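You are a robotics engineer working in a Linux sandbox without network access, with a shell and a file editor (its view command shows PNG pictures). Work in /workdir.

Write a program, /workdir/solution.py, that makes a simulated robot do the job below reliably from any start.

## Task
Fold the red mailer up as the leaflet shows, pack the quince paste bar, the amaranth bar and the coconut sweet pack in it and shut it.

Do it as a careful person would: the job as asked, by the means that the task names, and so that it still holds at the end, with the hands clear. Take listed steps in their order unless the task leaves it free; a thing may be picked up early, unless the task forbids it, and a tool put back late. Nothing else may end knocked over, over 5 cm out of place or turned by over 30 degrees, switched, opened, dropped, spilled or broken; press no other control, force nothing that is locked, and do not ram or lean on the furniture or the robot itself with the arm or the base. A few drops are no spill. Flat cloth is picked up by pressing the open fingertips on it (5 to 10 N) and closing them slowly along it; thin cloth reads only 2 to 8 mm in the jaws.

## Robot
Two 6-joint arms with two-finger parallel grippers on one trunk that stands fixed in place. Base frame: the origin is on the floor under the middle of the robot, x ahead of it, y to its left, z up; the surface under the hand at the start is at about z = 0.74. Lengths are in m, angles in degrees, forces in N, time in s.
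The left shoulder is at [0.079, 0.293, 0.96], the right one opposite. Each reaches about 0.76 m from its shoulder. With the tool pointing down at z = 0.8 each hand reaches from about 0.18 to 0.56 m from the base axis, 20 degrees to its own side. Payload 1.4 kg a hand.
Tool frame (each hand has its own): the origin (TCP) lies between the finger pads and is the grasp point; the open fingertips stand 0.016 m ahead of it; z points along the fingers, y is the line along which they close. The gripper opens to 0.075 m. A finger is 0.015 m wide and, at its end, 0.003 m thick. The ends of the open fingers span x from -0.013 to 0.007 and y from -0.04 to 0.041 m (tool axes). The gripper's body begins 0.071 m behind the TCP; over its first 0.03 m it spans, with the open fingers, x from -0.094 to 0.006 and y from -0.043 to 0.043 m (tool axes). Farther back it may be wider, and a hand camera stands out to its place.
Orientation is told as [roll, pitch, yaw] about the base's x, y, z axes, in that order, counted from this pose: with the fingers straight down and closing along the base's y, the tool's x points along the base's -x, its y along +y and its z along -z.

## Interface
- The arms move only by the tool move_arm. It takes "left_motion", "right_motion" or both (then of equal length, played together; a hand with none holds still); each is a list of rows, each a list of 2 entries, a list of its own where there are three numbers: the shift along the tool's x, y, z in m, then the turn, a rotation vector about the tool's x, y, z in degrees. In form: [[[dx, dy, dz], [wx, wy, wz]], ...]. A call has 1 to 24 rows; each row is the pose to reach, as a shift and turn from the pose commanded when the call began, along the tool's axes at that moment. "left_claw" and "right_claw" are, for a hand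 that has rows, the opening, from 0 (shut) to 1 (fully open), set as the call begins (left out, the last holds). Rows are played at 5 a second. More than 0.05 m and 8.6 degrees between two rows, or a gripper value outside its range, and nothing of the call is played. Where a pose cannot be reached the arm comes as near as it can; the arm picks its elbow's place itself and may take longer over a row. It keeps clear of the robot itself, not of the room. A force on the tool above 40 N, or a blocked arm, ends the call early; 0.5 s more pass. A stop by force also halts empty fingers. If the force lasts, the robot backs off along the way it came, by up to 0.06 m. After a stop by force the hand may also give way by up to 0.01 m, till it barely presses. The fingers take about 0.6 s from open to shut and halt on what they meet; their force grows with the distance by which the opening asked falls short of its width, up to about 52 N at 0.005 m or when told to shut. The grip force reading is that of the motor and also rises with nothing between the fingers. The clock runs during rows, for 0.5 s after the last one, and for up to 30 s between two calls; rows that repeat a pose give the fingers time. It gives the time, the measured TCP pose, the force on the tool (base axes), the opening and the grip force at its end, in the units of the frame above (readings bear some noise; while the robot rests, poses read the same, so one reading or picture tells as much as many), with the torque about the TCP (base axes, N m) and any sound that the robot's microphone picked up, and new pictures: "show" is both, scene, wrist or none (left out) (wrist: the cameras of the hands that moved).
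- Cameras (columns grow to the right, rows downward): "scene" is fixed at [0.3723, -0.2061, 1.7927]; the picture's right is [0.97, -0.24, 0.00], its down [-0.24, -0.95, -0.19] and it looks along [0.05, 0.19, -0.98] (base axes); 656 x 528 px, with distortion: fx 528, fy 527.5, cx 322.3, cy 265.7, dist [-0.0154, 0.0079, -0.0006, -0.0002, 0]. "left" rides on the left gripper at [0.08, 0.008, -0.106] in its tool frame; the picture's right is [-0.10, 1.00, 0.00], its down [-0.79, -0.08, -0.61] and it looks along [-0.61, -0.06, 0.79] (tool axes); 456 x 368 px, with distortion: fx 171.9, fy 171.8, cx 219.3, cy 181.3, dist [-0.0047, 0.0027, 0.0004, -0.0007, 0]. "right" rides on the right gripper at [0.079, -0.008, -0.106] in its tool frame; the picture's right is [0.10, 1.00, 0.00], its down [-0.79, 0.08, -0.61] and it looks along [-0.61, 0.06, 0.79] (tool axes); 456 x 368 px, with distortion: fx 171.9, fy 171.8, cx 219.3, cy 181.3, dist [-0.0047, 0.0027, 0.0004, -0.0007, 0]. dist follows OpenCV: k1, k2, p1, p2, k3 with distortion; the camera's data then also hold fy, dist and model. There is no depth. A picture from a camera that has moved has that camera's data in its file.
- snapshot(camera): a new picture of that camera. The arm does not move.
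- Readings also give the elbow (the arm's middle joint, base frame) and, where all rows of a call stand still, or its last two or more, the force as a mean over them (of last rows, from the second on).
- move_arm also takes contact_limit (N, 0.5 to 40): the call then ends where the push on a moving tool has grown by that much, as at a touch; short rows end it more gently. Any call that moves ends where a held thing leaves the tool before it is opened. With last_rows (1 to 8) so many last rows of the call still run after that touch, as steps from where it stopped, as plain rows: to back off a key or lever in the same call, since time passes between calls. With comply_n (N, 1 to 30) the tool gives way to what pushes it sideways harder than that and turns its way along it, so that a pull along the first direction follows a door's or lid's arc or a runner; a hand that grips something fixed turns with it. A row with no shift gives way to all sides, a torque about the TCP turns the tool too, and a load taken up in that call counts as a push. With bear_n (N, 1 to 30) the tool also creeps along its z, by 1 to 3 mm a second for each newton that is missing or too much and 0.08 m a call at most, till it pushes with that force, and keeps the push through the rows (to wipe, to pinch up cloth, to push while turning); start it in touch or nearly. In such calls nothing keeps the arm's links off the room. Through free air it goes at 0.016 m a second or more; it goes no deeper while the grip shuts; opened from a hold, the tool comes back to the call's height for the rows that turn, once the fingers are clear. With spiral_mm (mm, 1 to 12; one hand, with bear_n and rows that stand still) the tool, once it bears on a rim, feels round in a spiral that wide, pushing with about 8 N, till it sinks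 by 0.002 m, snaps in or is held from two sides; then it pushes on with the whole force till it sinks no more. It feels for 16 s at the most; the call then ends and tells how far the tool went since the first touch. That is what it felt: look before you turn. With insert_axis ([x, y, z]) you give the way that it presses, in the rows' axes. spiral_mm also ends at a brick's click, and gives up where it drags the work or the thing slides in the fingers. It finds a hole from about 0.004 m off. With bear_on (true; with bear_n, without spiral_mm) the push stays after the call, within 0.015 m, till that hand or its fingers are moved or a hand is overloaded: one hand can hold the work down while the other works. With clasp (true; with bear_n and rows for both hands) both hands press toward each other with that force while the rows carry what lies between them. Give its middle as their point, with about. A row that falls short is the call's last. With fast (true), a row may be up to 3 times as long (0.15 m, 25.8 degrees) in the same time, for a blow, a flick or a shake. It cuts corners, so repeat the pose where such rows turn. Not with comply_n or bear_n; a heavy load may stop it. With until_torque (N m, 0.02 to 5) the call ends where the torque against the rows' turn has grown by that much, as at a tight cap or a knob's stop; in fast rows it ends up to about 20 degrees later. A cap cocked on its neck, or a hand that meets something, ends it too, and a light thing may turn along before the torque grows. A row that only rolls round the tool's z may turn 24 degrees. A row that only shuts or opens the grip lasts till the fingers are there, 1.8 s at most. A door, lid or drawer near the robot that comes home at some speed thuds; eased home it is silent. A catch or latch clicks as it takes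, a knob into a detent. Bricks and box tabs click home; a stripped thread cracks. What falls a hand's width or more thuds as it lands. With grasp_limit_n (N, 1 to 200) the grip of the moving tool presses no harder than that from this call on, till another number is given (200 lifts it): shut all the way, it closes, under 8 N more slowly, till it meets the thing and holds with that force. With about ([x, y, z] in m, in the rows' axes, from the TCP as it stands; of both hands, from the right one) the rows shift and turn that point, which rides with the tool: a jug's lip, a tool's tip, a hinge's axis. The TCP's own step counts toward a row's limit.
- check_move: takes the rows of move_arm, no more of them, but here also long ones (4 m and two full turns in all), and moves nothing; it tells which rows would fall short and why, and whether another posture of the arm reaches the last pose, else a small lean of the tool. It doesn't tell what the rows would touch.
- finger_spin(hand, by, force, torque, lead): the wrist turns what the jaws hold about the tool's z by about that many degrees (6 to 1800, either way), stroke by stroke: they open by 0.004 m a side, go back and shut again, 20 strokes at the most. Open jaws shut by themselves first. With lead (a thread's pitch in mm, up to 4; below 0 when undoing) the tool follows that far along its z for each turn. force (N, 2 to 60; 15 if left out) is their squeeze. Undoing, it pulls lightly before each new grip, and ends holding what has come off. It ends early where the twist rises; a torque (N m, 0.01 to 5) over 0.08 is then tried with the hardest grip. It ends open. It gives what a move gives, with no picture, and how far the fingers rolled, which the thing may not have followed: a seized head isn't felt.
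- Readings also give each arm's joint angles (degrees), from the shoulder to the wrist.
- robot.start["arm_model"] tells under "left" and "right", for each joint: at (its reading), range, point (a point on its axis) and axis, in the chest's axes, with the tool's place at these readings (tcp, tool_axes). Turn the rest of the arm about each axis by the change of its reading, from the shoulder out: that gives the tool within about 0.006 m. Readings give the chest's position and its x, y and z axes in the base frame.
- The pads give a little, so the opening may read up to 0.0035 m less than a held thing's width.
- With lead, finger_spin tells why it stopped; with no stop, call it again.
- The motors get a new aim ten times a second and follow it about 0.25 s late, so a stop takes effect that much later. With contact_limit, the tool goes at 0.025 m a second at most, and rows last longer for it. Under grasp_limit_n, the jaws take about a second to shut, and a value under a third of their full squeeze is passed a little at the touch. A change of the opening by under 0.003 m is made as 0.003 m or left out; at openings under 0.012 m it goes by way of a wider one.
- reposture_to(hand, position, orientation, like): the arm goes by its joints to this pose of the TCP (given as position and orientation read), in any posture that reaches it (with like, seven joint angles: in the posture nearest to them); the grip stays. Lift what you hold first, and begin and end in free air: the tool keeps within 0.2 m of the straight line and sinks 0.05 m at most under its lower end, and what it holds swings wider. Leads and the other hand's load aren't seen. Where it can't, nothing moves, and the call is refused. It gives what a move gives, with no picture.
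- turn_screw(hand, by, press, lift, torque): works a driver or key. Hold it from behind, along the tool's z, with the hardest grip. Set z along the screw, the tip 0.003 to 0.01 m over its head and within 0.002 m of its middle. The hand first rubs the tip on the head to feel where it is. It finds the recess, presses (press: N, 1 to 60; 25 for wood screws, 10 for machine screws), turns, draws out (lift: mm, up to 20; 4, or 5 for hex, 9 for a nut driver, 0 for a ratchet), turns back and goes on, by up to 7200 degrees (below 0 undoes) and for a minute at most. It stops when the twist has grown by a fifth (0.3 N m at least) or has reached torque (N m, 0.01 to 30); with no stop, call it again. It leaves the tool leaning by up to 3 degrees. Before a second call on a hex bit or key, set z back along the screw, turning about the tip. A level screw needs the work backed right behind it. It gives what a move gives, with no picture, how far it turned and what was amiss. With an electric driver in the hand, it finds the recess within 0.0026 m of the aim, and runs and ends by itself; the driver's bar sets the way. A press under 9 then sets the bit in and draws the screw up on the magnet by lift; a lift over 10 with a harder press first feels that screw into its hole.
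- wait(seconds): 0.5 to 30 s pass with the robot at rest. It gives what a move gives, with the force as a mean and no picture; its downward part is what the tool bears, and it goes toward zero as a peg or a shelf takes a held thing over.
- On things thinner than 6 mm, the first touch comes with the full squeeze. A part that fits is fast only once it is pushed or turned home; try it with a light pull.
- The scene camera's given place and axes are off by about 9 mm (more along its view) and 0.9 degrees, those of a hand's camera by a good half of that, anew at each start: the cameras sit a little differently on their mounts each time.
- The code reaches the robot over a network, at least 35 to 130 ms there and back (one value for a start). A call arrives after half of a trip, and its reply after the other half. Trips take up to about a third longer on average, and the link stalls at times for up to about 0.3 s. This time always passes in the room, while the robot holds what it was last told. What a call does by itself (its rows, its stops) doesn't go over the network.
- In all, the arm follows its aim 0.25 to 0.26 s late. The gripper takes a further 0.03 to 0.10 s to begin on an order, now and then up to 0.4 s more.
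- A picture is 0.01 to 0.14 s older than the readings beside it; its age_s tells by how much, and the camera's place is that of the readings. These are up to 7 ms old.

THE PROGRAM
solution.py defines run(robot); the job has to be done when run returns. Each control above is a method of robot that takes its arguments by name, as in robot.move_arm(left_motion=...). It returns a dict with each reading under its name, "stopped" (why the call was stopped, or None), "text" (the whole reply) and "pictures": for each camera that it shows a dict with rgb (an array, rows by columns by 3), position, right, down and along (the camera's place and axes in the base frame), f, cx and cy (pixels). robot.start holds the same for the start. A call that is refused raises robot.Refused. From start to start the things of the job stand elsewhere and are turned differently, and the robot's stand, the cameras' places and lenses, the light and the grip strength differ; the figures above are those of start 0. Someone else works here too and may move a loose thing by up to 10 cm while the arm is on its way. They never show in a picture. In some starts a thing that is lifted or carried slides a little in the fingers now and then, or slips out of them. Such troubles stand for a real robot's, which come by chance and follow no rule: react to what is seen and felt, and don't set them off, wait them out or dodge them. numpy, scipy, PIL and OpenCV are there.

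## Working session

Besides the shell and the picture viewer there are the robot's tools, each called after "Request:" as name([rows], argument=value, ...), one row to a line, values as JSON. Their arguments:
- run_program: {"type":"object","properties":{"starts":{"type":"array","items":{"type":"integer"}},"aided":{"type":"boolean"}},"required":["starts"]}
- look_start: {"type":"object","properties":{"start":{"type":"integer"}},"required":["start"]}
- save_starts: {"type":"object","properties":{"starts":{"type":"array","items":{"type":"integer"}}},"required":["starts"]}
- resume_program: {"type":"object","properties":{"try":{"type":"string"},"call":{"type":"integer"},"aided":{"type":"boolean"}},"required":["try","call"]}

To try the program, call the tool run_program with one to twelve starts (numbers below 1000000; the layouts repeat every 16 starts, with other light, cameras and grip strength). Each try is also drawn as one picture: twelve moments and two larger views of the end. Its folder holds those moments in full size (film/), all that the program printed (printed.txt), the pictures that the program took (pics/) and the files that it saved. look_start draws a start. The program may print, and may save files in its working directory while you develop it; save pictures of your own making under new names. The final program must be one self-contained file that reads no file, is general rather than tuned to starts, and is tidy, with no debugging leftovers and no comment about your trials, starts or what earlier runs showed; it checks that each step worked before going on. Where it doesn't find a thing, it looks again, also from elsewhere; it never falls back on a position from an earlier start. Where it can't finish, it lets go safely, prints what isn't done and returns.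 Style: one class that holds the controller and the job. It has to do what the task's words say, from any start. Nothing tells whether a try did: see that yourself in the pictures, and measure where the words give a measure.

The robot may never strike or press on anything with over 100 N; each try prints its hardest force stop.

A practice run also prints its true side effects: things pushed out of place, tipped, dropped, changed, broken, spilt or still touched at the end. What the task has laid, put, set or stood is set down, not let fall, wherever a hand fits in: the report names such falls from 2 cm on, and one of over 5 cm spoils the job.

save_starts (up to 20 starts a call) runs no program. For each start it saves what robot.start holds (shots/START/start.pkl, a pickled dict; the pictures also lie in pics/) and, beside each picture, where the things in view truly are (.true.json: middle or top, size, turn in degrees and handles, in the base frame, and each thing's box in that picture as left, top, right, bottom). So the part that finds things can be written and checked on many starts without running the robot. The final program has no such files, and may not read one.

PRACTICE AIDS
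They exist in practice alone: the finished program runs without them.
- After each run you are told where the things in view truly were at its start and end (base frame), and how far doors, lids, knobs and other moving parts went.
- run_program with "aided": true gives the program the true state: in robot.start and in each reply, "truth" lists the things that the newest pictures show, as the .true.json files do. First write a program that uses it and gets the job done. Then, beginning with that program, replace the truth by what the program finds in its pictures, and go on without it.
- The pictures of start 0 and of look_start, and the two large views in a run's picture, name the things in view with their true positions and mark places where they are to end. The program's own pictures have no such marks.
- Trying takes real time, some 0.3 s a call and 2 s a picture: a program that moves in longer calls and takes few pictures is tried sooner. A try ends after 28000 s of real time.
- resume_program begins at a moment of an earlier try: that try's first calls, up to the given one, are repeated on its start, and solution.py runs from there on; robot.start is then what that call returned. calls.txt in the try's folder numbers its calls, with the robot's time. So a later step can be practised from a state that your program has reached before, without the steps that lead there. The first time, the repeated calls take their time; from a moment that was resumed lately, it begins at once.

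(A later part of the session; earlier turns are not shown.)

```bash
cd /workdir; sed -n 135,345p dev/job.py
```

```text
        def swept(angle, radius=170, *grip):
            return lifter(*(rot('x', angle) @ [0, radius, 0] + [0, 59, 0])[1:], *grip)
        self.reach({fore: ([0, -30, 50], holder), aft: lifter(296, 40)}, {fore: 0, aft: 75})
        self.both({fore: [([0, -30, z], holder) for z in (10, -14)], aft: [lifter(296, z) for z in (14, 5)]}, step=15, hold=1)
        self.go(aft, lifter(284, 5), lifter(272, 6), lifter(258, 10), swept(8, 197), swept(22, 196), swept(38, 194), step=45);self.show(aft,'in')
        self.go(aft, swept(20, 197, 60), lifter(254, 11, 70), lifter(206, 11, 72), swept(22, 150, 72), step=45);self.show(aft,'in')
        self.go(aft, *[swept(a, 150, min(72, 102 - a), 24) for a in range(22, 107, 14)], claw=24, step=45);self.show(aft,'swept')
        self.go(aft, swept(106, 156, -4), swept(104, 159, 35), swept(106, 157, 67), swept(114, 135, 72), swept(116, 90, 72), claw=75, step=45)
        self.show(aft,'mid');self.show(fore)
        self.go(aft, swept(120, 70, 70, 0), swept(128, 50, 66, 0), swept(141, 47, 50, 0), swept(158, 46, 34, 0), claw=0, step=15)
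        for _ in range(6):
            self.show(aft,'deep')
            (p, R), high = self.aim(aft), self.where(aft)[0][2] - 21
            if high < 1 or np.linalg.norm(self.force(aft)) > 31:
                break
            self.shift(aft, min(6., 1.8 * high) * R[:, 2], step=3.1)
        self.dwell(10);self.show(aft,'top')
        self.go(aft, swept(135, 44, 45, 0), lifter(50, 44, 55, 0), lifter(70, 46, 70, 0), lifter(120, 50, 70, 0), step=20);self.show(aft,'off')
        self.both({aft: [([0, 210, 90], tool(camera, 50, -90))], fore: [([0, -45, 60], holder)]}, step=45)

    def raise_front(self, fore, aft):
        camera, far = 90 + 90 * SIDE[fore], SIDE[fore]
        holder = tool(camera, 15, camera + 180)

        def pusher(out, z, tilt=55, opening=24):
            return finger([-28 * far, -59 - out, z], tool(camera, tilt, 90), heading(-90), opening)
        self.reach({aft: ([-25 * far, 170, 275], holder), fore: pusher(69, 60)}, {fore: 24, aft: 0})
        self.go(aft, ([-25 * far, -20, 270], holder), ([-25 * far, -20, 70], holder), step=45)
        self.both({aft: [([-25 * far, 6, z], holder) for z in (10, -6)], fore: [pusher(69, z) for z in (14, 5)]}, step=15, hold=1)
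        self.go(fore, *[pusher(*p) for p in ((57, 5), (38, 7), (36, 18), (33, 30), (24, 42), (10, 50), (-12, 49))], step=15);self.show(fore,'up')
        self.go(fore, *[pusher(*p) for p in ((10, 48), (34, 34), (62, 44))])
        self.go(fore, pusher(55, 36, 56, 0), claw=0)
        self.go(fore, *[pusher(out, z, 56, 0) for out, z in ((36, 33), (24, 43), (10, 50), (-6, 50), (-22, 43), (-39, 31))], step=15)
        self.dwell(4);self.show(fore,'top')
        self.go(fore, *[pusher(out, z, 56, 0) for out, z in ((-10, 45), (30, 38), (70, 90))])
        self.go(aft, ([-25 * far, -20, 90], holder), ([-25 * far, -20, 270], holder), ([-25 * far, 170, 275], holder), step=45)

    def inward(self, hand, tilt=28):
        """The hand's axes with its camera outward and its fingers leaning in toward the box's middle."""
        return tool(90 - 90 * SIDE[hand], tilt, 90 + 90 * SIDE[hand])

    def fold_ears(self, hand, other):
        s = SIDE[hand]
        slant, level = tool(90 + 125 * s, 42, 90 + 60 * s), tool(270, 58, 90 + 90 * s)

        def on_ear(wall, angle, aside=(0, 0, 0)):
            name, give = f'{hand} {wall} ear', np.interp(angle, (-20, 10, 60, 100), (0, 18, 18, 5))
            p = self.on(name, s * 137, 85 if wall == 'back' else -85, **{name: angle, wall: self.bend[wall] + give})
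            return np.array([p[0], p[1], max(p[2], 27)]) + aside, slant
        outside = (s * 60, 0, 50)
        self.reach({other: ([-s * 55, -10, 90], self.inward(other)), hand: on_ear('front', -35, outside)}, {hand: 0, other: 0})
        self.both({other: [([-s * 55, -10, z], self.inward(other)) for z in (15, 5, -4)], hand: [on_ear('front', -35)]});self.show(other,'hold')
        behind = [([s * u, v, z], level) for u, v, z in ((200, 60, 60), (185, 118, 45), (122, 118, 27), (128, 55, 27))]
        for wall, approach, first in (('front', [], -15), ('back', behind, 50)):
            self.go(hand, *approach, *[on_ear(wall, a) for a in np.linspace(first, 130, int((130 - first) / 20) + 1)], step=30)
            self.dwell(2);self.show(hand,wall)
            self.go(hand, on_ear(wall, 90), on_ear(wall, 55), on_ear(wall, 55, outside))
        self.go(other, ([-s * 45, -10, 90], self.inward(other)))

    def beside(self, hand, u, z, tilt, opening, lean=24, v=-15):
        """The pose that has the tip of the hand's outer finger at (u, z), the jaws across a side wall."""
        s = SIDE[hand]
        return finger([s * u, v, z], tool(270, tilt, 90 + 90 * s) @ rot('y', -lean), [s, 0, -.5], opening)

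    def take_front(self, hand):
        """Pinches the front wall on the hand's own side and holds it upright."""
        s, R = SIDE[hand], self.inward(hand)
        top = self.on('front', s * 55, -117)
        self.go(hand, (top + 25 * UP, R), ([s * 55, (top[1] - 59) / 2, 35], R), ([s * 55, -61, 35], R), claw=36, grasp_limit_n=200)
        self.go(hand, ([s * 55, -59, 35], R), claw=0, hold=3)

    def let_go(self, hand):
        p, R = self.local(*self.where(hand))
        self.go(hand, (p, R), (p, R), (p + 75 * UP, R), claw=36, grasp_limit_n=200)

    def crease_side(self, hand, other):
        s, holder = SIDE[hand], self.inward(other)

        def at(u, z, lean=24):
            return self.beside(hand, u, z, 55, 48, lean, -32)

        def around(u, z, radius, angle, lean=24):
            return at(*(np.array([u, z]) + radius * heading(angle)[:2]), lean=lean)
        self.reach({other: ([-s * 55, -70, 110], holder), hand: at(238, 40, 0)}, {hand: 48, other: 36})
        self.take_front(other);self.show(other,'pinch')
        if self.bend[f'{hand} outer'] > 25:
            return
        self.both({other: [([-s * 55, -55, 68], rot('x', -10) @ holder)], hand: [at(238, 8, 0)]}, step=20, hold=1);self.show(other,'lift')
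        self.go(hand, at(170, 8, 0), step=15);self.show(hand,'under')
        self.go(other, ([-s * 55, -59, 32], holder), step=15);self.show(hand,'lowered')
        self.go(hand, *[around(98, 0, radius, a, min(24, a / 2)) for radius, a in ((74, 16), (75, 32), (77, 50))], step=20);self.show(hand,'half')
        self.go(hand, around(98, 0, 80, 70), around(98, 0, 86, 90), step=20);self.show(hand,'up')
        self.go(hand, *[around(90, 58, 44, a) for a in (95, 120, 145, 165)], step=20)
        self.show(hand,'over')
        self.go(hand, at(70, 98), at(120, 100), at(168, 80))
        self.show(hand,'off')

    def roll_side(self, hand):
        def at(*args):
            return self.beside(hand, *args)
        self.go(hand, at(168, 75, 75, 75), at(165, 48, 75, 75), claw=75)
        self.go(hand, at(99, 48, 75, 75), step=20);self.show(hand,'backed')
        self.go(hand, at(99, 48, 68, 52), at(99, 48, 0, 52), claw=52);self.show(hand,'rolled')
        self.go(hand, at(99, 35, 0, 40), claw=40, step=8);self.show(hand,'down')
        self.go(hand, at(99, 22, 0, 33), at(99, 11, 0, 33), claw=33, step=8);self.show(hand,'down')
        self.clicks = 0
        for _ in range(4):
            if self.opening(hand) > 11:
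                self.go(hand, at(100, 11, 0, 26), claw=26, hold=1)
                self.go(hand, at(99, 12, 0, 9), at(99, 15, 0, 9), claw=0, grasp_limit_n=200, hold=3);self.show(hand,'shut')
            if self.clicks < 2 and self.opening(hand) <= 11:
                self.go(hand, at(104, 20, 0, 20), at(104, 32, 0, 20), claw=20, hold=1)
                self.go(hand, at(99, 32, 0, 9), claw=0, grasp_limit_n=16, hold=3)
                self.go(hand, at(99, 17, 0, 9), step=4);self.show(hand,'drag')
            if self.clicks >= 2:
                break
        self.go(hand, at(110, 28, 0, 30), at(110, 100, 0, 30), claw=30, grasp_limit_n=200)

    def fold_side(self, hand):
        self.crease_side(hand, OTHER[hand])
        self.roll_side(hand)
        if self.clicks >= 2:
            folded = {f'{hand} {name}': angle for name, angle in SIDE_FOLDED.items()} | {'front': 89, 'back': 89}
            self.bend.update(folded)
            self.locked.update(folded)
        self.let_go(OTHER[hand])

    def fold_wing(self, hand, other):
        lid, hinge = rot('x', self.bend['back'] + self.bend['lid'] - 90), self.on('lid', 0, 116.9)

        def at(u, ahead, opening=48, up=60, hand=hand, tilt=66):
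            return finger(hinge + lid @ [SIDE[hand] * u, -ahead, up], lid @ self.inward(hand, tilt), lid @ [0, -1, 0], opening)

        def holder(back, opening):
            return at(46 + .79 * back, opening / 2, opening, 93 + .62 * back, other, 52)
        sweep = ((116, 43), (107, 49), (96, 46), (84, 38)) if self.bend[f'{hand} wing'] < 45 else ((102, 33), (84, 36))
        self.reach({other: holder(110, 48), hand: at(175, -26)}, {h: 48 for h in HANDS})
        self.both({other: [holder(0, 48)], hand: [at(118, -26)]})
        self.go(other, holder(0, 0), claw=0, hold=3);self.show(other,'hold')
        self.go(hand, *[at(*p) for p in ((118, 20), *sweep, (71, 27), (59, 15))], step=20);self.show(hand,'swept')
        self.go(hand, at(60, 6, 9), claw=0, hold=3);self.show(hand,'flat')
        self.go(hand, at(60, 36, 75), at(70, 62, 75), at(175, 62, 75), claw=75, grasp_limit_n=200)
        self.go(other, holder(0, 48), holder(0, 48), holder(110, 48), claw=48)

    def settle(self, hand, pose, within=2., most=28.):
        """Brings a loaded hand to a pose in the box's frame, aiming beyond it by as much as the hand gives."""
        for _ in range(3):
            miss = pose[0] - self.local(*self.where(hand))[0]
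            if np.linalg.norm(miss) < within:
                break
            beyond = self.local(*self.aim(hand))[0] + miss - pose[0]
            self.go(hand, (pose[0] + unit(beyond) * min(most, np.linalg.norm(beyond)), pose[1]), step=8)

    def outside(self, panel, u, v, lid, tuck, off=4.5):
        """A point just off the outer face of the lid or its tuck flap; `lid` counts from upright."""
        R, t = panel_frames(dict(self.bend, lid=lid + 90 - self.bend['back'], tuck=tuck), (np.eye(3), np.zeros(3)))[panel]
        return R @ [u, v, -off] + t

    def lower_lid(self, hand):
        s, lean, rest = SIDE[hand], self.bend['back'] + self.bend['lid'] - 90, self.bend['tuck']

        def at(lid, tuck, above=0):
            return self.outside('tuck', s * 10, 250, lid, tuck) + above * UP, self.inward(hand, 38)
        self.reach({hand: (at(lean, rest, 50)[0] + (s * 130, 0, 0), at(0, 0)[1])}, {hand: 0})
        self.go(hand, at(lean, rest, 50), at(lean, rest, 4));self.show(hand,'on')
        for a in (15, 28, 41, 55, 68):
            self.go(hand, *[at(b, rest + 10, -6) for b in (a - 7, a)], step=15);self.show(hand,str(a))
            if np.linalg.norm(self.where(hand)[0] - self.aim(hand)[0]) > 16:
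                break
        self.dwell(1)
        self.go(hand, at(a - 18, rest), at(a - 38, rest, 5), at(a - 38, rest, 40), step=20)

    def shut(self, hand, other):
        s, lean, rest = SIDE[hand], self.bend['back'] + self.bend['lid'] - 90, self.bend['tuck']
        stop, slant = rot('x', -20) @ self.inward(other, 35), tool(90 - 90 * s, 36, 90 + 12 * s)

        def on_tuck(lid, tuck, give=(0, 0), v=267):
            return finger(self.outside('tuck', s * 5, v, lid, tuck, 1.5) + (0, *give), slant, [0, -1, 0], 40)
        above = on_tuck(lean, rest, (0, 30))[0] + (s * 140, 0, 0), slant
        self.reach({other: ([-s * 170, 85, 80], stop), hand: above}, {hand: 40, other: 0})
        self.go(hand, on_tuck(lean, rest, (0, 30)), on_tuck(lean, rest), on_tuck(54, rest + 8, (0, -2)), step=20);self.show(hand,'down')
        self.go(other, ([-s * 14, 84, 40], stop), step=25, hold=2)
        self.go(other, ([-s * 11, 68, 16], stop), ([-s * 10, 66, 6], stop), ([-s * 12, 66, -9], stop), step=9);self.show(other,'stop')
        self.go(hand, on_tuck(54, 70, (2, 2)), on_tuck(54, 90, (6, 5)), step=10);self.show(hand,'90')
        self.go(hand, on_tuck(55, 110, (10, 8)), step=10);self.show(hand,'110')
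        self.settle(hand, on_tuck(55, 110));self.show(hand,'settled');self.show(other)
        give = (self.local(*self.aim(hand))[0] - on_tuck(55, 110)[0])[1:]
        self.go(hand, on_tuck(62, 110, give - (0, 3)), on_tuck(69, 108, give - (0, 6)), step=8, hold=1);self.show(hand,'in')
        self.go(hand, on_tuck(67, 108, (-20, 12)), on_tuck(67, 108, (-40, 60)), on_tuck(lean, rest, (0, 35)), above, step=25);self.show(hand,'off')
        self.go(other, ([-s * 12, 74, 10], stop), ([-s * 20, 90, 45], stop), ([-s * 170, 90, 90], stop), step=40)

    def press_home(self, hand):
        def at(lid, above):
            return self.outside('lid', 0, 215, lid, 0) + above * UP, self.inward(hand, 18)
        self.reach({hand: at(66, 45)}, {hand: 0})
        self.go(hand, at(68, 2), at(80, -2), at(91, -5), step=15, hold=2);self.show(hand,'home')
        self.dwell(2)
        self.go(hand, at(91, 60))

    def fold_tuck(self, hand):
        s, lean = SIDE[hand], self.bend['back'] + self.bend['lid'] - 90

        def at(tuck, back=0, press=0):
            R = rot('x', lean + tuck) @ self.inward(hand, 68)
            return self.on('tuck', s * 52, 250, tuck=tuck) - back * R[:, 2] - press * UP, R
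        now = self.bend['tuck']
        self.reach({hand: at(now, 90)}, {hand: 40})
        self.go(hand, at(now))
        self.go(hand, at(now), claw=0, hold=3);self.show(hand,'pinch')
        fold = [at(a, 0, 14) for a in np.arange(now, 108, 7.5)]
```

```bash
cd /workdir; cat dev/control.py; cat dev/aid.py; cat dev/boxstat.py dev/rep.py dev/inbox.py dev/build.py dev/stub.py
```

```text
from sight import *


class Core:
    def __init__(self, robot):
        self.robot, self.troubles = robot, (RuntimeError, robot.Refused)
        self.offset = {h: np.zeros(6) for h in HANDS}
        self.stand = {h: np.zeros(3) for h in HANDS}
        self.rig, self.rig_weight, self.touches = np.zeros(36), np.diag(1 / RIG_SLACK), []
        self.gains = dict.fromkeys(CAMERAS, np.ones(3))
        self.box, self.bend = placed(0, 0, 0), dict.fromkeys(NAMES[1:], 0.)
        self.edge, self.station, self.facing, self.bare, self.sweets = 0., 400., -90., None, {}
        self.clicks, self.locked, self.views, self.packed = 0, set(), [], {}
        self.note(robot.start)
        self.sent = {h: self.reading(h) for h in HANDS}

    def note(self, reply):
        if 'left_position' in reply:
            self.state = reply
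        self.clicks += sum(line.count('click') for line in reply['text'].splitlines() if line.startswith('heard'))
        return reply

    def reading(self, hand):
        R = Rotation.from_euler('xyz', self.state[hand + '_orientation'], degrees=True).as_matrix() @ DOWN
        return np.array(self.state[hand + '_position']) * 1000 - TABLE * UP + R @ TIP, R

    def opening(self, hand):
        return self.state[hand + '_opening'] * 1000

    def force(self, hand):
        return np.array(self.state.get(hand + '_mean force', self.state[hand + '_ft_force']))

    def resync(self):
        """Pressing and stops shift the commanded pose. At rest in free air the readings tell where it lies."""
        for hand in HANDS:
            (p, R), (q, S) = self.reading(hand), self.sent[hand]
            if np.linalg.norm(p - q) > 2.5 or np.linalg.norm(unspin(R.T @ S)) > .8:
                self.sent[hand] = p, R

    def corrected(self, hand, pose):
        p, R = forward(hand, inverse(hand, *pose)[0] + self.offset[hand])
        return p + self.stand[hand], R

    def where(self, hand):
        return self.corrected(hand, self.reading(hand))

    def aim(self, hand):
        return self.corrected(hand, self.sent[hand])

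    def world(self, p, R):
        return self.box[0] @ p + self.box[1], self.box[0] @ R

    def local(self, p, R):
        return self.box[0].T @ (p - self.box[1]), self.box[0].T @ R

    def joints(self, hand, pose):
        """Joint readings that bring the hand to a true pose, and the room they leave."""
        q, room = inverse(hand, pose[0] - self.stand[hand], pose[1])
        q = q - self.offset[hand]
        stretch = min(room, 0) if (q + self.offset[hand] > LOW).all() and (q + self.offset[hand] < HIGH).all() else 0
        return q, min((q - LOW).min(), (HIGH - q).min(), q[2] - 26) + stretch

    def solve(self, hand, pose):
        """Joint readings for a pose, with the fingers leaning away from the shoulder where the reach calls for it."""
        p, R = pose
        axis = np.cross(R[:, 2], heading(bearing(hand, p - 180 * R[:, 2])[0]))
        for lean in range(26):
            q, room = self.joints(hand, (p, spin(lean * axis) @ R))
            if room > 1.5:
                return q
        raise RuntimeError(f'the {hand} hand cannot reach {p.round()}')

    def ease(self, rows, stride):
        """Puts in further rows wherever a hand would step farther than a row may."""
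        last, eased = {h: inverse(h, *self.sent[h])[0] for h in rows}, {h: [] for h in rows}
        for row in zip(*rows.values()):
            steps = [(forward(h, last[h]), forward(h, q)) for h, q in zip(rows, row)]
            size = max(max(np.linalg.norm(a[0] - b[0]) / 47.5, np.linalg.norm(unspin(a[1].T @ b[1])) / 8.4) for a, b in steps) / stride
            parts = 1 if size <= 1 else math.ceil(size * 1.25)
            for h, q in zip(rows, row):
                eased[h] += [last[h] + (q - last[h]) * (k + 1) / parts for k in range(parts)]
                last[h] = q
        return eased

    def play(self, rows, claws=None, again=3, **options):
        """Plays rows of joint readings, a list for each moving hand. Tells whether all of them ran."""
        rows = self.ease(rows, 2.9 if options.get('fast') else 1.)
        count = max(map(len, rows.values()))
        for first in range(0, count, 24):
            args, ends = dict(options), {}
            for hand, qs in rows.items():
                p0, R0 = self.sent[hand]
                poses = [forward(hand, q) for q in qs[first:first + 24]]
                args[hand + '_motion'] = [[(R0.T @ (p - R @ TIP - p0 + R0 @ TIP) / 1000).tolist(), unspin(R0.T @ R).tolist()]
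                                          for p, R in poses]
                ends[hand] = poses[-1]
                if claws and claws.get(hand) is not None:
                    args[hand + '_claw'] = min(1., claws[hand] / 75)
            reply = self.note(self.robot.move_arm(**args))
            if reply['stopped'] or 'out of reach' in reply['text']:
                waiting = {hand: [inverse(hand, *self.sent[hand])[0]] * count for hand in HANDS}
                self.sent.update({hand: self.reading(hand) for hand in (HANDS if reply['stopped'] else rows)})
                let_slip = re.search(r'row (\d+)[^\n]*left the tool', reply['text'])
                return bool(let_slip and again) and self.play(
                    {hand: qs[min(count, first + int(let_slip[1])) - 1:] for hand, qs in (waiting | rows).items()}, claws, again - 1, **options)
            self.sent.update(ends)
        return True

    def move(self, paths, step=30., turn=7.5, hold=0, claws=None, **options):
        """Takes each hand along straight lines through its poses (table frame), the hands keeping step."""
        legs = max(map(len, paths.values()))
        paths = {h: [self.aim(h)] + (list(P) + list(P[-1:]) * legs)[:legs] for h, P in paths.items()}
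        rows = {h: [] for h in paths}
        for i in range(legs):
            turns = {h: unspin(P[i + 1][1] @ P[i][1].T) for h, P in paths.items()}
            n = max(1, math.ceil(max(max(np.linalg.norm(P[i + 1][0] - P[i][0]) / step, np.linalg.norm(turns[h]) / turn)
                                     for h, P in paths.items()) - 1e-3))
            for h, P in paths.items():
                for k in np.arange(1, n + 1) / n:
                    rows[h].append(self.solve(h, (P[i][0] + k * (P[i + 1][0] - P[i][0]), spin(k * turns[h]) @ P[i][1])))
        return self.play({h: qs + qs[-1:] * hold for h, qs in rows.items()}, claws, **options)

    def both(self, paths, **options):
        """Moves hands together through poses given in the box's frame."""
        paths = {h: [self.world(np.array(p, float), R) for p, R in P] for h, P in paths.items()}
        if not self.move(paths, **options):
            self.insist({h: P[-1] for h, P in paths.items()})

    def insist(self, goals):
        for hand, (p, _) in goals.items():
            if np.linalg.norm(self.where(hand)[0] - p) > 25:
                raise RuntimeError(f'the {hand} hand was stopped on its way')

    def go(self, hand, *poses, claw=None, **options):
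        self.both({hand: poses}, claws={hand: claw}, **options)

    def grip(self, hand, width, limit=200, hold=2):
        return self.move({hand: [self.aim(hand)]}, hold=hold, claws={hand: width}, grasp_limit_n=limit)

    def shift(self, hand, by, **options):
        p, R = self.aim(hand)
        return self.move({hand: [(p + by, R)]}, **options)

    def swing(self, goals, claws=None, hold=0):
        """Takes hands to poses (table frame) by their joints, through free air."""
        ends = {h: (inverse(h, *self.sent[h])[0], self.solve(h, pose)) for h, pose in goals.items()}
        for n in range(1, 80):
            rows = {h: [a + (b - a) * k / n for k in range(n + 1)] for h, (a, b) in ends.items()}
            poses = [[forward(h, q) for q in qs] for h, qs in rows.items()]
            if all(np.linalg.norm(a[0] - b[0]) < 70 and np.linalg.norm(unspin(a[1].T @ b[1])) < 15
                   for P in poses for a, b in zip(P, P[1:])):
                break
        if not self.play({h: qs[1:] + qs[-1:] * hold for h, qs in rows.items()}, claws, fast=True, grasp_limit_n=200):
            self.insist(goals)

    def reach(self, goals, claws):
        self.swing({h: self.world(np.array(p, float), R) for h, (p, R) in goals.items()}, claws)

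    def dwell(self, seconds):
        self.note(self.robot.wait(seconds=seconds))
"""dev helper: logging against the truth, checkpoints"""
from job import *
import geo,pickle,os,glob,time
from bot2 import SHORT
from bot3 import PIV
np.set_printoptions(precision=1,suppress=True,linewidth=200)
LONGN={'F':'front','B':'back','L':'lid','T':'tuck'}
for h in HANDS:
    for k,n in (('fe','front ear'),('be','back ear'),('o','outer'),('t','top'),('i','inner'),('w','wing')): LONGN[h[0]+k]=h+' '+n
SHORTN={v:k for k,v in LONGN.items()}
def longA(A): return {LONGN[k]:a for k,a in A.items()}
def draw(view,frames,sc=2,reach=3):
    im=cv2.resize(np.clip(view['image']*1.3,0,255).astype(np.uint8)[...,::-1],None,fx=sc,fy=sc,interpolation=cv2.INTER_CUBIC)
    P,panel,n,off,sky=match_edges(view,frames,reach)
    for a,o,k in zip(project(view,P),off,sky): cv2.circle(im,tuple(np.clip((a+.5)*sc-.5,-9e3,9e3).round().astype(int)),1,((0,255,0) if k else (255,255,0)) if abs(o)<1.5 else (255,0,255),-1)
    return im
def stream(fn):
    with open(fn,'rb') as f:
        while f.peek(1): yield pickle.load(f)
KEEP=('offset','stand','rig','rig_weight','touches','gains','box','bend','edge','station','bare','sweets','sent','truth','gauge','facing','locked','packed')
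class Dev(Job):
    facing=-90.;truth=None;locked=set();views=();gauge=np.zeros(3);loud=();keys=None;cheat=False;frames=None
    def __init__(s,robot):
        s.n=int(os.getcwd().split('start')[-1]);s.base=0
        if robot.start['t']>0:
            s.packed={};s.robot=robot;s.troubles=(RuntimeError,robot.Refused);s.clicks=0;s.note(robot.start);now=np.r_[s.state['left_position'],s.state['right_position']];best=(9e9,)
            for fn in sorted(glob.glob(f'/workdir/runs/*start{s.n}/ckpt.pkl')):
                for t,x,c,d in stream(fn):
                    e=np.abs(x-now).max()*1000+abs(s.state['t']-t)
                    if e<=best[0]: best=(e,c,d)
            new=s.truth;vars(s).update(best[2]);s.truth.update(new);s.calls=s.moved=best[1];print('resumed',round(best[0],1),best[1])
        else: Job.__init__(s,robot)
    def mark(s,tag):
        with open('ckpt.pkl','ab') as f: pickle.dump((s.state['t'],np.r_[s.state['left_position'],s.state['right_position']],s.moved,{k:getattr(s,k) for k in KEEP if hasattr(s,k)}),f)
        print(f"== {tag} @{s.moved} t={s.state['t']:.0f}")
    def note(s,r):
        if s.truth is None: s.truth={};s.calls=-1;s.ims=[];s.now={};s.pend=[]
        s.calls+=1
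        new={t['name'].replace('red mailer ',''):t for t in r.get('truth') or []};s.truth.update(new)
        s.now=new if 'left_position' in r else {**s.now,**new}
        if 'left_position' in r: s.moved=s.calls
        for l in r['text'].split('\n'):
            if not l.startswith(('left_','right_','chest','t:','taken','left joints','right joints','stops so','pictures')) and l.strip() and 'rows ran' not in l: print('   >#',s.calls,l[:130])
        for c,p in (r.get('pictures') or {}).items(): s.raw=p
        return super().note(r)
    def play(s,rows,*a,**k):
        want={h:qs[-1] for h,qs in rows.items()};ok=super().play(rows,*a,**k)
        import traceback;st=[f for f in traceback.extract_stack() if f.filename.endswith(('job.py','eyes.py'))]
        l=f"  {s.calls} {st[-1].name if st else ''}:{st[-1].lineno if st else ''} "+' '.join(f"{h[0]} e{(s.box[0].T@(s.reading(h)[0]-forward(h,q)[0])).round().astype(int)} dq{(inverse(h,*s.reading(h))[0]-q).round(1)} F{(s.box[0].T@s.force(h)).round().astype(int)}" for h,q in want.items())
        with open('moves.txt','a') as f: f.write(l+'\n')
        if 'moves' in (() if s.loud is True else s.loud): print(l)
        return ok
    def resync(s):
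        o=dict(s.sent);super().resync()
        for h in HANDS:
            if o[h] is not s.sent[h]: open('moves.txt','a').write(f"resync {h} {(s.sent[h][0]-o[h][0]).round(1)}\n")
    def view(s,camera):
        v=super().view(camera)
        with open('views.pkl','ab') as f: pickle.dump(dict(id=s.calls,cam=camera,pic=s.raw,joints=v['joints'],gain=s.gains[camera],rig=s.rig,A=longA(s.A()),box=s.true_box(),sweets={n:s.truth.get(n) for n in SWEETS}),f)
        v['id']=s.calls;return v
    def A(s): return {k:0. for k in SHORT.values()}|{SHORT[n]:t['now'] for n,t in s.truth.items() if n in SHORT}
    def true_box(s):
        A=s.A();T=geo.frames(A);X=[];Y=[]
        for n,t in s.now.items():
            if SHORT.get(n) in PIV:
                k=SHORT[n];R,tt=T[geo.PAN[k][0]];X.append(R@[*PIV[k],1.5]+tt);Y.append(t['pivot'])
            elif n=='red mailer': X.append([0,0,1.5]);Y.append(t['centre'])
        if len(X)<4: return s.box
        X=np.array(X);Y=np.array(Y)*1000-[0,0,739.7]
        U,_,V=np.linalg.svd((Y-Y.mean(0)).T@(X-X.mean(0)));R=U@np.diag([1,1,np.linalg.det(U@V)])@V
        return R,Y.mean(0)-R@X.mean(0)
    def adjust(s,views=()):
        t0=time.process_time();ok=super().adjust(views);d=np.array(figures(s.box))-figures(s.true_box());d[2]=wrap(d[2])
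        if ok: s.gauge=d
        print('adjust',ok,len(s.dbg[0]),'/',len(views),'worst',np.sort(s.dbg[0])[-2:],'touch',s.dbg[1],'gauge',d,'%.0fs'%(time.process_time()-t0));return ok
    def box_error(s):
        d=np.array(figures(s.box))-figures(s.true_box())-s.gauge;d[2]=wrap(d[2]);return d
    def compare(s,what):
        if not s.truth: return
        if what=='flat': print('flat',np.array(figures(s.box)).round(),'err',s.box_error().round());return
        t=s.truth.get(what);e=s.sweets.get(what)
        if t is None or e is None: print(what[:3],e,'truth',t and t['centre']);return
        d=np.array(e)-[*(np.array(t['centre'][:2])*1000),t['yaw']+90]-s.gauge;d[2]=wrap(2*d[2])/2
        if np.abs(d).max()>5 or 'sweets' in s.loud: print(what[:3],np.round(e),'err',d.round())
    def judge(s,views,expected):
        with open('looks.pkl','ab') as f: pickle.dump(dict(ids=[v['id'] for v in views],bend=s.bend,box=s.box,expected=expected,gauge=s.gauge,locked=set(s.locked)),f)
        t0=time.process_time();ok=super().judge(views,expected);fit=s.fit
        if not s.truth: print('look',' '.join(f"{SHORTN[k]}={s.bend[k]:.0f}" for k in expected),np.array(figures(s.box)).round());return ok
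        A=longA(s.A());d=s.box_error()
        print('look',' '.join(f"{SHORTN[k]}={a:.0f}"+(f"({s.bend[k]:.0f})" if abs(s.bend[k]-a)>2.5 else '') for k,a in A.items() if k in expected or abs(s.bend[k]-a)>6),
              np.array(figures(s.true_box())).round(),'err',d.round(),'%.2f %.0fs'%(fit['found'].mean(),time.process_time()-t0))
        if s.cheat and (np.abs(d).max()>5 or any(abs(s.bend[k]-a)>12 for k,a in A.items() if k not in s.locked)): print('CHEAT');s.bend=A;s.box=placed(*(figures(s.true_box())+s.gauge));ok=True
        return ok
    def achieve(s,what,done,step,*a,**k):
        def marked(): s.mark(what);step()
        return super().achieve(what,done,marked,*a,**k)
    def steps(s,first='prepare',last='close'):
        L=['prepare','make_walls','make_ears','make_sides','fill','make_lid','close']
        try:
            for n in L[L.index(first):L.index(last)+1]: getattr(s,n)()
        except RuntimeError as e: print('FAILED',e)
        s.mark('end')
    def angles(s,keys=None):
        o=' '.join(f"{k}={a:.0f}" for k,a in sorted(s.A().items()) if (k in keys if keys else abs(a)>0.9))
        R,t=s.true_box();t,R=s.local(t+[*s.gauge[:2],0],rot('z',s.gauge[2])@R);w=unspin(R)
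        return o+f" |{t[0]:.0f},{t[1]:.0f},{t[2]:.0f} r{w[0]:.0f},{w[1]:.0f},{w[2]:.0f}"
    def show(s,h,tag=''):
        p,R=s.local(*s.where(h));a=s.local(*s.aim(h))[0];F=s.box[0].T@s.force(h)
        l=f"#{s.calls} {tag} {h[0]}({p[0]:.0f},{p[1]:.0f},{p[2]:.0f}) e({p[0]-a[0]:.0f},{p[1]-a[1]:.0f},{p[2]-a[2]:.0f}) F({F[0]:.0f},{F[1]:.0f},{F[2]:.0f}) o{s.opening(h):.0f} {s.angles(s.keys)}"
        with open('show.txt','a') as f: f.write(l+'\n')
        if s.loud is True or tag in s.loud: print(l)
        if s.frames is not None: s.frame(txt=tag,**s.frames)
    def frame(s,txt='',**k):
        hs=[(h,*s.local(*s.where(h)),s.opening(h)) for h in HANDS];t,R=s.local(*s.true_box()[::-1])
        s.ims.append(geo.view(s.A(),hs,box=(R,t),txt=txt,**k));geo.sheet(s.ims,'views.png',4)
    def inside(s):
        o=''
        if not s.truth: return o
        for n in SWEETS:
            t=s.truth[n];R,tt=s.true_box();p=R.T@(np.array(t['centre'])*1000-TABLE*UP-tt);o+=f"{n[:3]} {p[0]:.0f},{p[1]:.0f},{p[2]:.0f} y{wrap(2*(t['yaw']-figures((R,tt))[2]))/2:.0f} t{t['tilt']} | "
        return o

def quiet(robot,first=None,last='close',**k):
    import contextlib,collections,traceback,sys
    with open('log.txt','w',buffering=1) as f,contextlib.redirect_stdout(f):
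        try:
            b=Dev(robot);vars(b).update(k)
            if first: b.steps(first,last)
            else: b.work();b.mark('end')
        except Exception: traceback.print_exc(file=f)
    L=open('log.txt').read().split('\n');C=collections.Counter(l[3:].split(' @')[0] for l in L if l.startswith('=='))
    print('retries',{k:n for k,n in C.items() if n>1})
    for l in L:
        if l.startswith(('While','Stopped','FAILED','The mailer','Traceback','   >#')) and 'click' not in l and 'as was asked' not in l and 'held thing' not in l or 'Error' in l: print(l[:125])
    if b.truth: print(b.angles(('L','T','lw','rw','li','ri')),b.inside())
from rep import *
from multiprocessing import Pool
def one(run):
    V,LL=load(run);out=[]
    for L in LL:
        T=V[L['ids'][-1]]
        if 'left inner' not in L['locked'] or T['A']['lid']>10 or len(L['ids'])<5: continue
        o,b,fit,T=replay(V,L);allv=b.views;R,t=T['box']
        for n in SWEETS:
            s=T['sweets'][n];p=R.T@(np.array(s['centre'])*1000-TABLE*UP-t);y=wrap(2*(s['yaw']-figures((R,t))[2]))/2;E=[]
            for views in (allv[:3],allv[3:],allv):
                b.views=views;e=b.boxed(n)
                E.append(None if e is None else np.array(e)-(p[0],p[1],y) if np.abs(p[:2]).max()<100 else 'FALSE')
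            out.append((run,L['ids'][0],n[0],np.abs(p[:2]).max()<100,E))
    return out
if __name__=='__main__':
    O=sum(Pool(2).map(one,sys.argv[1].split(','),1),[])
    for run,i,n,ins,E in O:
        if len(sys.argv)>2 or any(isinstance(e,str) or ins and (e is None or np.abs(e).max()>5) for e in E[1:]): print(run,i,n,*[e if e is None or isinstance(e,str) else e.round().astype(int) for e in E])
    for n in 'qac':
        for k in range(3):
            D=np.array([E[k] for _,_,m,ins,E in O if m==n and ins and E[k] is not None]);print(n,k,len(D),D.mean(0),D.std(0))
"""offline replay of looks"""
from aid import *
import sys
def load(run):
    d=sorted(glob.glob(f'/workdir/runs/{run}*'),key=len)[0];V={v['id']:v for v in stream(d+'/views.pkl')}
    return V,(list(stream(d+'/looks.pkl')) if os.path.exists(d+'/looks.pkl') else [])
def mk(l):
    v=make_view(l['pic'],l['gain']);v.update(camera=l['cam'],joints=l['joints'],id=l['id']);v['R'],v['t']=camera_pose(l['rig'],v);return v
class R_(Job):
    def __init__(s): pass
def replay(V,L,pic=None):
    b=R_();b.bend=dict(L['bend']);b.box=L['box'];b.locked=L.get('locked',set());
    if 'locked' not in L:
        for h in HANDS:
            if b.bend[h+' inner']>90: b.locked|={f'{h} {n}' for n in ('outer','top','inner','front ear','back ear')}|{'front','back'}
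    views=[mk(V[i]) for i in L['ids']];b.views=views;b.judge(views,L['expected']);fit=b.fit;T=V[L['ids'][-1]]
    d=np.array(figures(b.box))-figures(T['box'])-L['gauge'];d[2]=wrap(d[2])
    o=f"{L['ids'][0]} "+' '.join(f"{SHORTN[k]}={a:.0f}"+(f"({b.bend[k]:.0f})" if abs(b.bend[k]-a)>2.5 else '') for k,a in T['A'].items() if k in L['expected'] or abs(b.bend[k]-a)>5)+f" err{d.round(1)} {fit['found'].mean():.2f} {[int(f['score']-fit['score']) for f in b.fits]}"
    if pic is not None and 'ri' in [SHORTN[k] for k in b.locked] and T['A']['lid']<0: o+=' '+str([b.boxed(n) and np.round(b.boxed(n)).astype(int).tolist() for n in SWEETS])
    if pic is not None:
        for v in views:
            im=draw(v,panel_frames(b.bend,b.box),3);c=project(v,np.vstack(outlines(b.bend,b.box)));c=(np.median(c,0)*3).astype(int)
            im=np.pad(im,((300,300),(320,320),(0,0)));x,y=np.clip(c,0,np.array(im.shape[1::-1])-(640,600));pic.append(im[y+40:y+560,x:x+640])
    return o,b,fit,T
if __name__=='__main__':
    for run in sys.argv[1].split(','):
        V,LL=load(run);pic=[] if len(sys.argv)>2 else None
        for L in LL:
            if pic is None or L['ids'][0] in eval(sys.argv[2]): print(replay(V,L,pic)[0])
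        if pic: geo.sheet(pic,'/tmp/v.png',3)
import sys
sys.path.insert(0,'/workdir/dev')
from aid import *
last=None
for d in stream(f'/workdir/runs/{sys.argv[1]}/views.pkl'):
    if d['cam']!='scene': continue
    R,t=d['box'];o=''
    for n,s in d['sweets'].items():
        if s is None: continue
        p=R.T@(np.array(s['centre'])*1000-TABLE*UP-t)
        if np.abs(p[:2]).max()<100: o+=f"{n[:3]} {p[0]:.0f},{p[1]:.0f} y{wrap(2*(s['yaw']-figures((R,t))[2]))/2:.0f} | "
    if o: print(d['id'],np.round(figures((R,t))),'L%.0f'%d['A']['lid'],o)
"""makes the one-file, one-class program from the dev modules"""
import re,sys,ast
def src(n): return open(f'/workdir/dev/{n}.py').read()
def clean(s):
    out=[]
    for l in s.split('\n'):
        if re.match(r'\s*(self\.(show|compare)\(|self\.fit=best)',l) or re.match(r'from (core|sight|control|eyes) import',l): continue
        l=re.sub(r';(self\.(show|compare|dbg|fits)|print\().*$','',l)
        out.append(l)
    return '\n'.join(out)
head,body=[],[]
for n in ('core','sight','control','eyes','job'):
    s=clean(src(n));m=re.search(r'^class \w+(\(\w+\))?:\n',s,re.M)
    head.append(s[:m.start()] if m else s)
    if m: body.append(s[m.end():].rstrip('\n'))
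text='\n\n\n'.join(h.strip('\n') for h in head if h.strip())
imports=re.findall(r'^(?:import|from) .*$',text,re.M);text=re.sub(r'^(?:import|from) .*\n','',text,flags=re.M)
std=[i for i in imports if i.split()[1] in('contextlib','itertools','math','re')]
text=('"""Folds a mailer from its flat blank, packs three sweets in it and shuts it.\n\nLengths are in mm and angles in degrees. Heights count from the table top. A hand\'s pose is the place of its\nfingertips\' middle and the tool\'s axes.\n"""\n'
 +'\n'.join(std)+'\n\n'+'\n'.join(sorted((i for i in imports if i not in std),key=lambda i:(i[0]=='f',i)))+'\n\n'+text.strip('\n')
 +'\n\n\nclass MailerPacker:\n    """Steers both arms, keeps track of the mailer and the sweets, and does the job."""\n\n'+'\n\n'.join(body)+'\n\n\ndef run(robot):\n    MailerPacker(robot).work()\n')
text=re.sub(r'\n{4,}','\n\n\n',text)
ast.parse(text)
for k,l in enumerate(text.split('\n'),1):
    if ';' in re.sub(r'""".*|\'.*\'|".*"','',l) and not l.strip().endswith('"""') or len(l)>150: print('check',k,l[:170])
open(sys.argv[1] if len(sys.argv)>1 else '/workdir/solution.py','w').write(text);print(text.count('\n'),'lines')
import sys
sys.path.insert(0,'/workdir/dev')
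from aid import *
def run(robot): quiet(robot)
```

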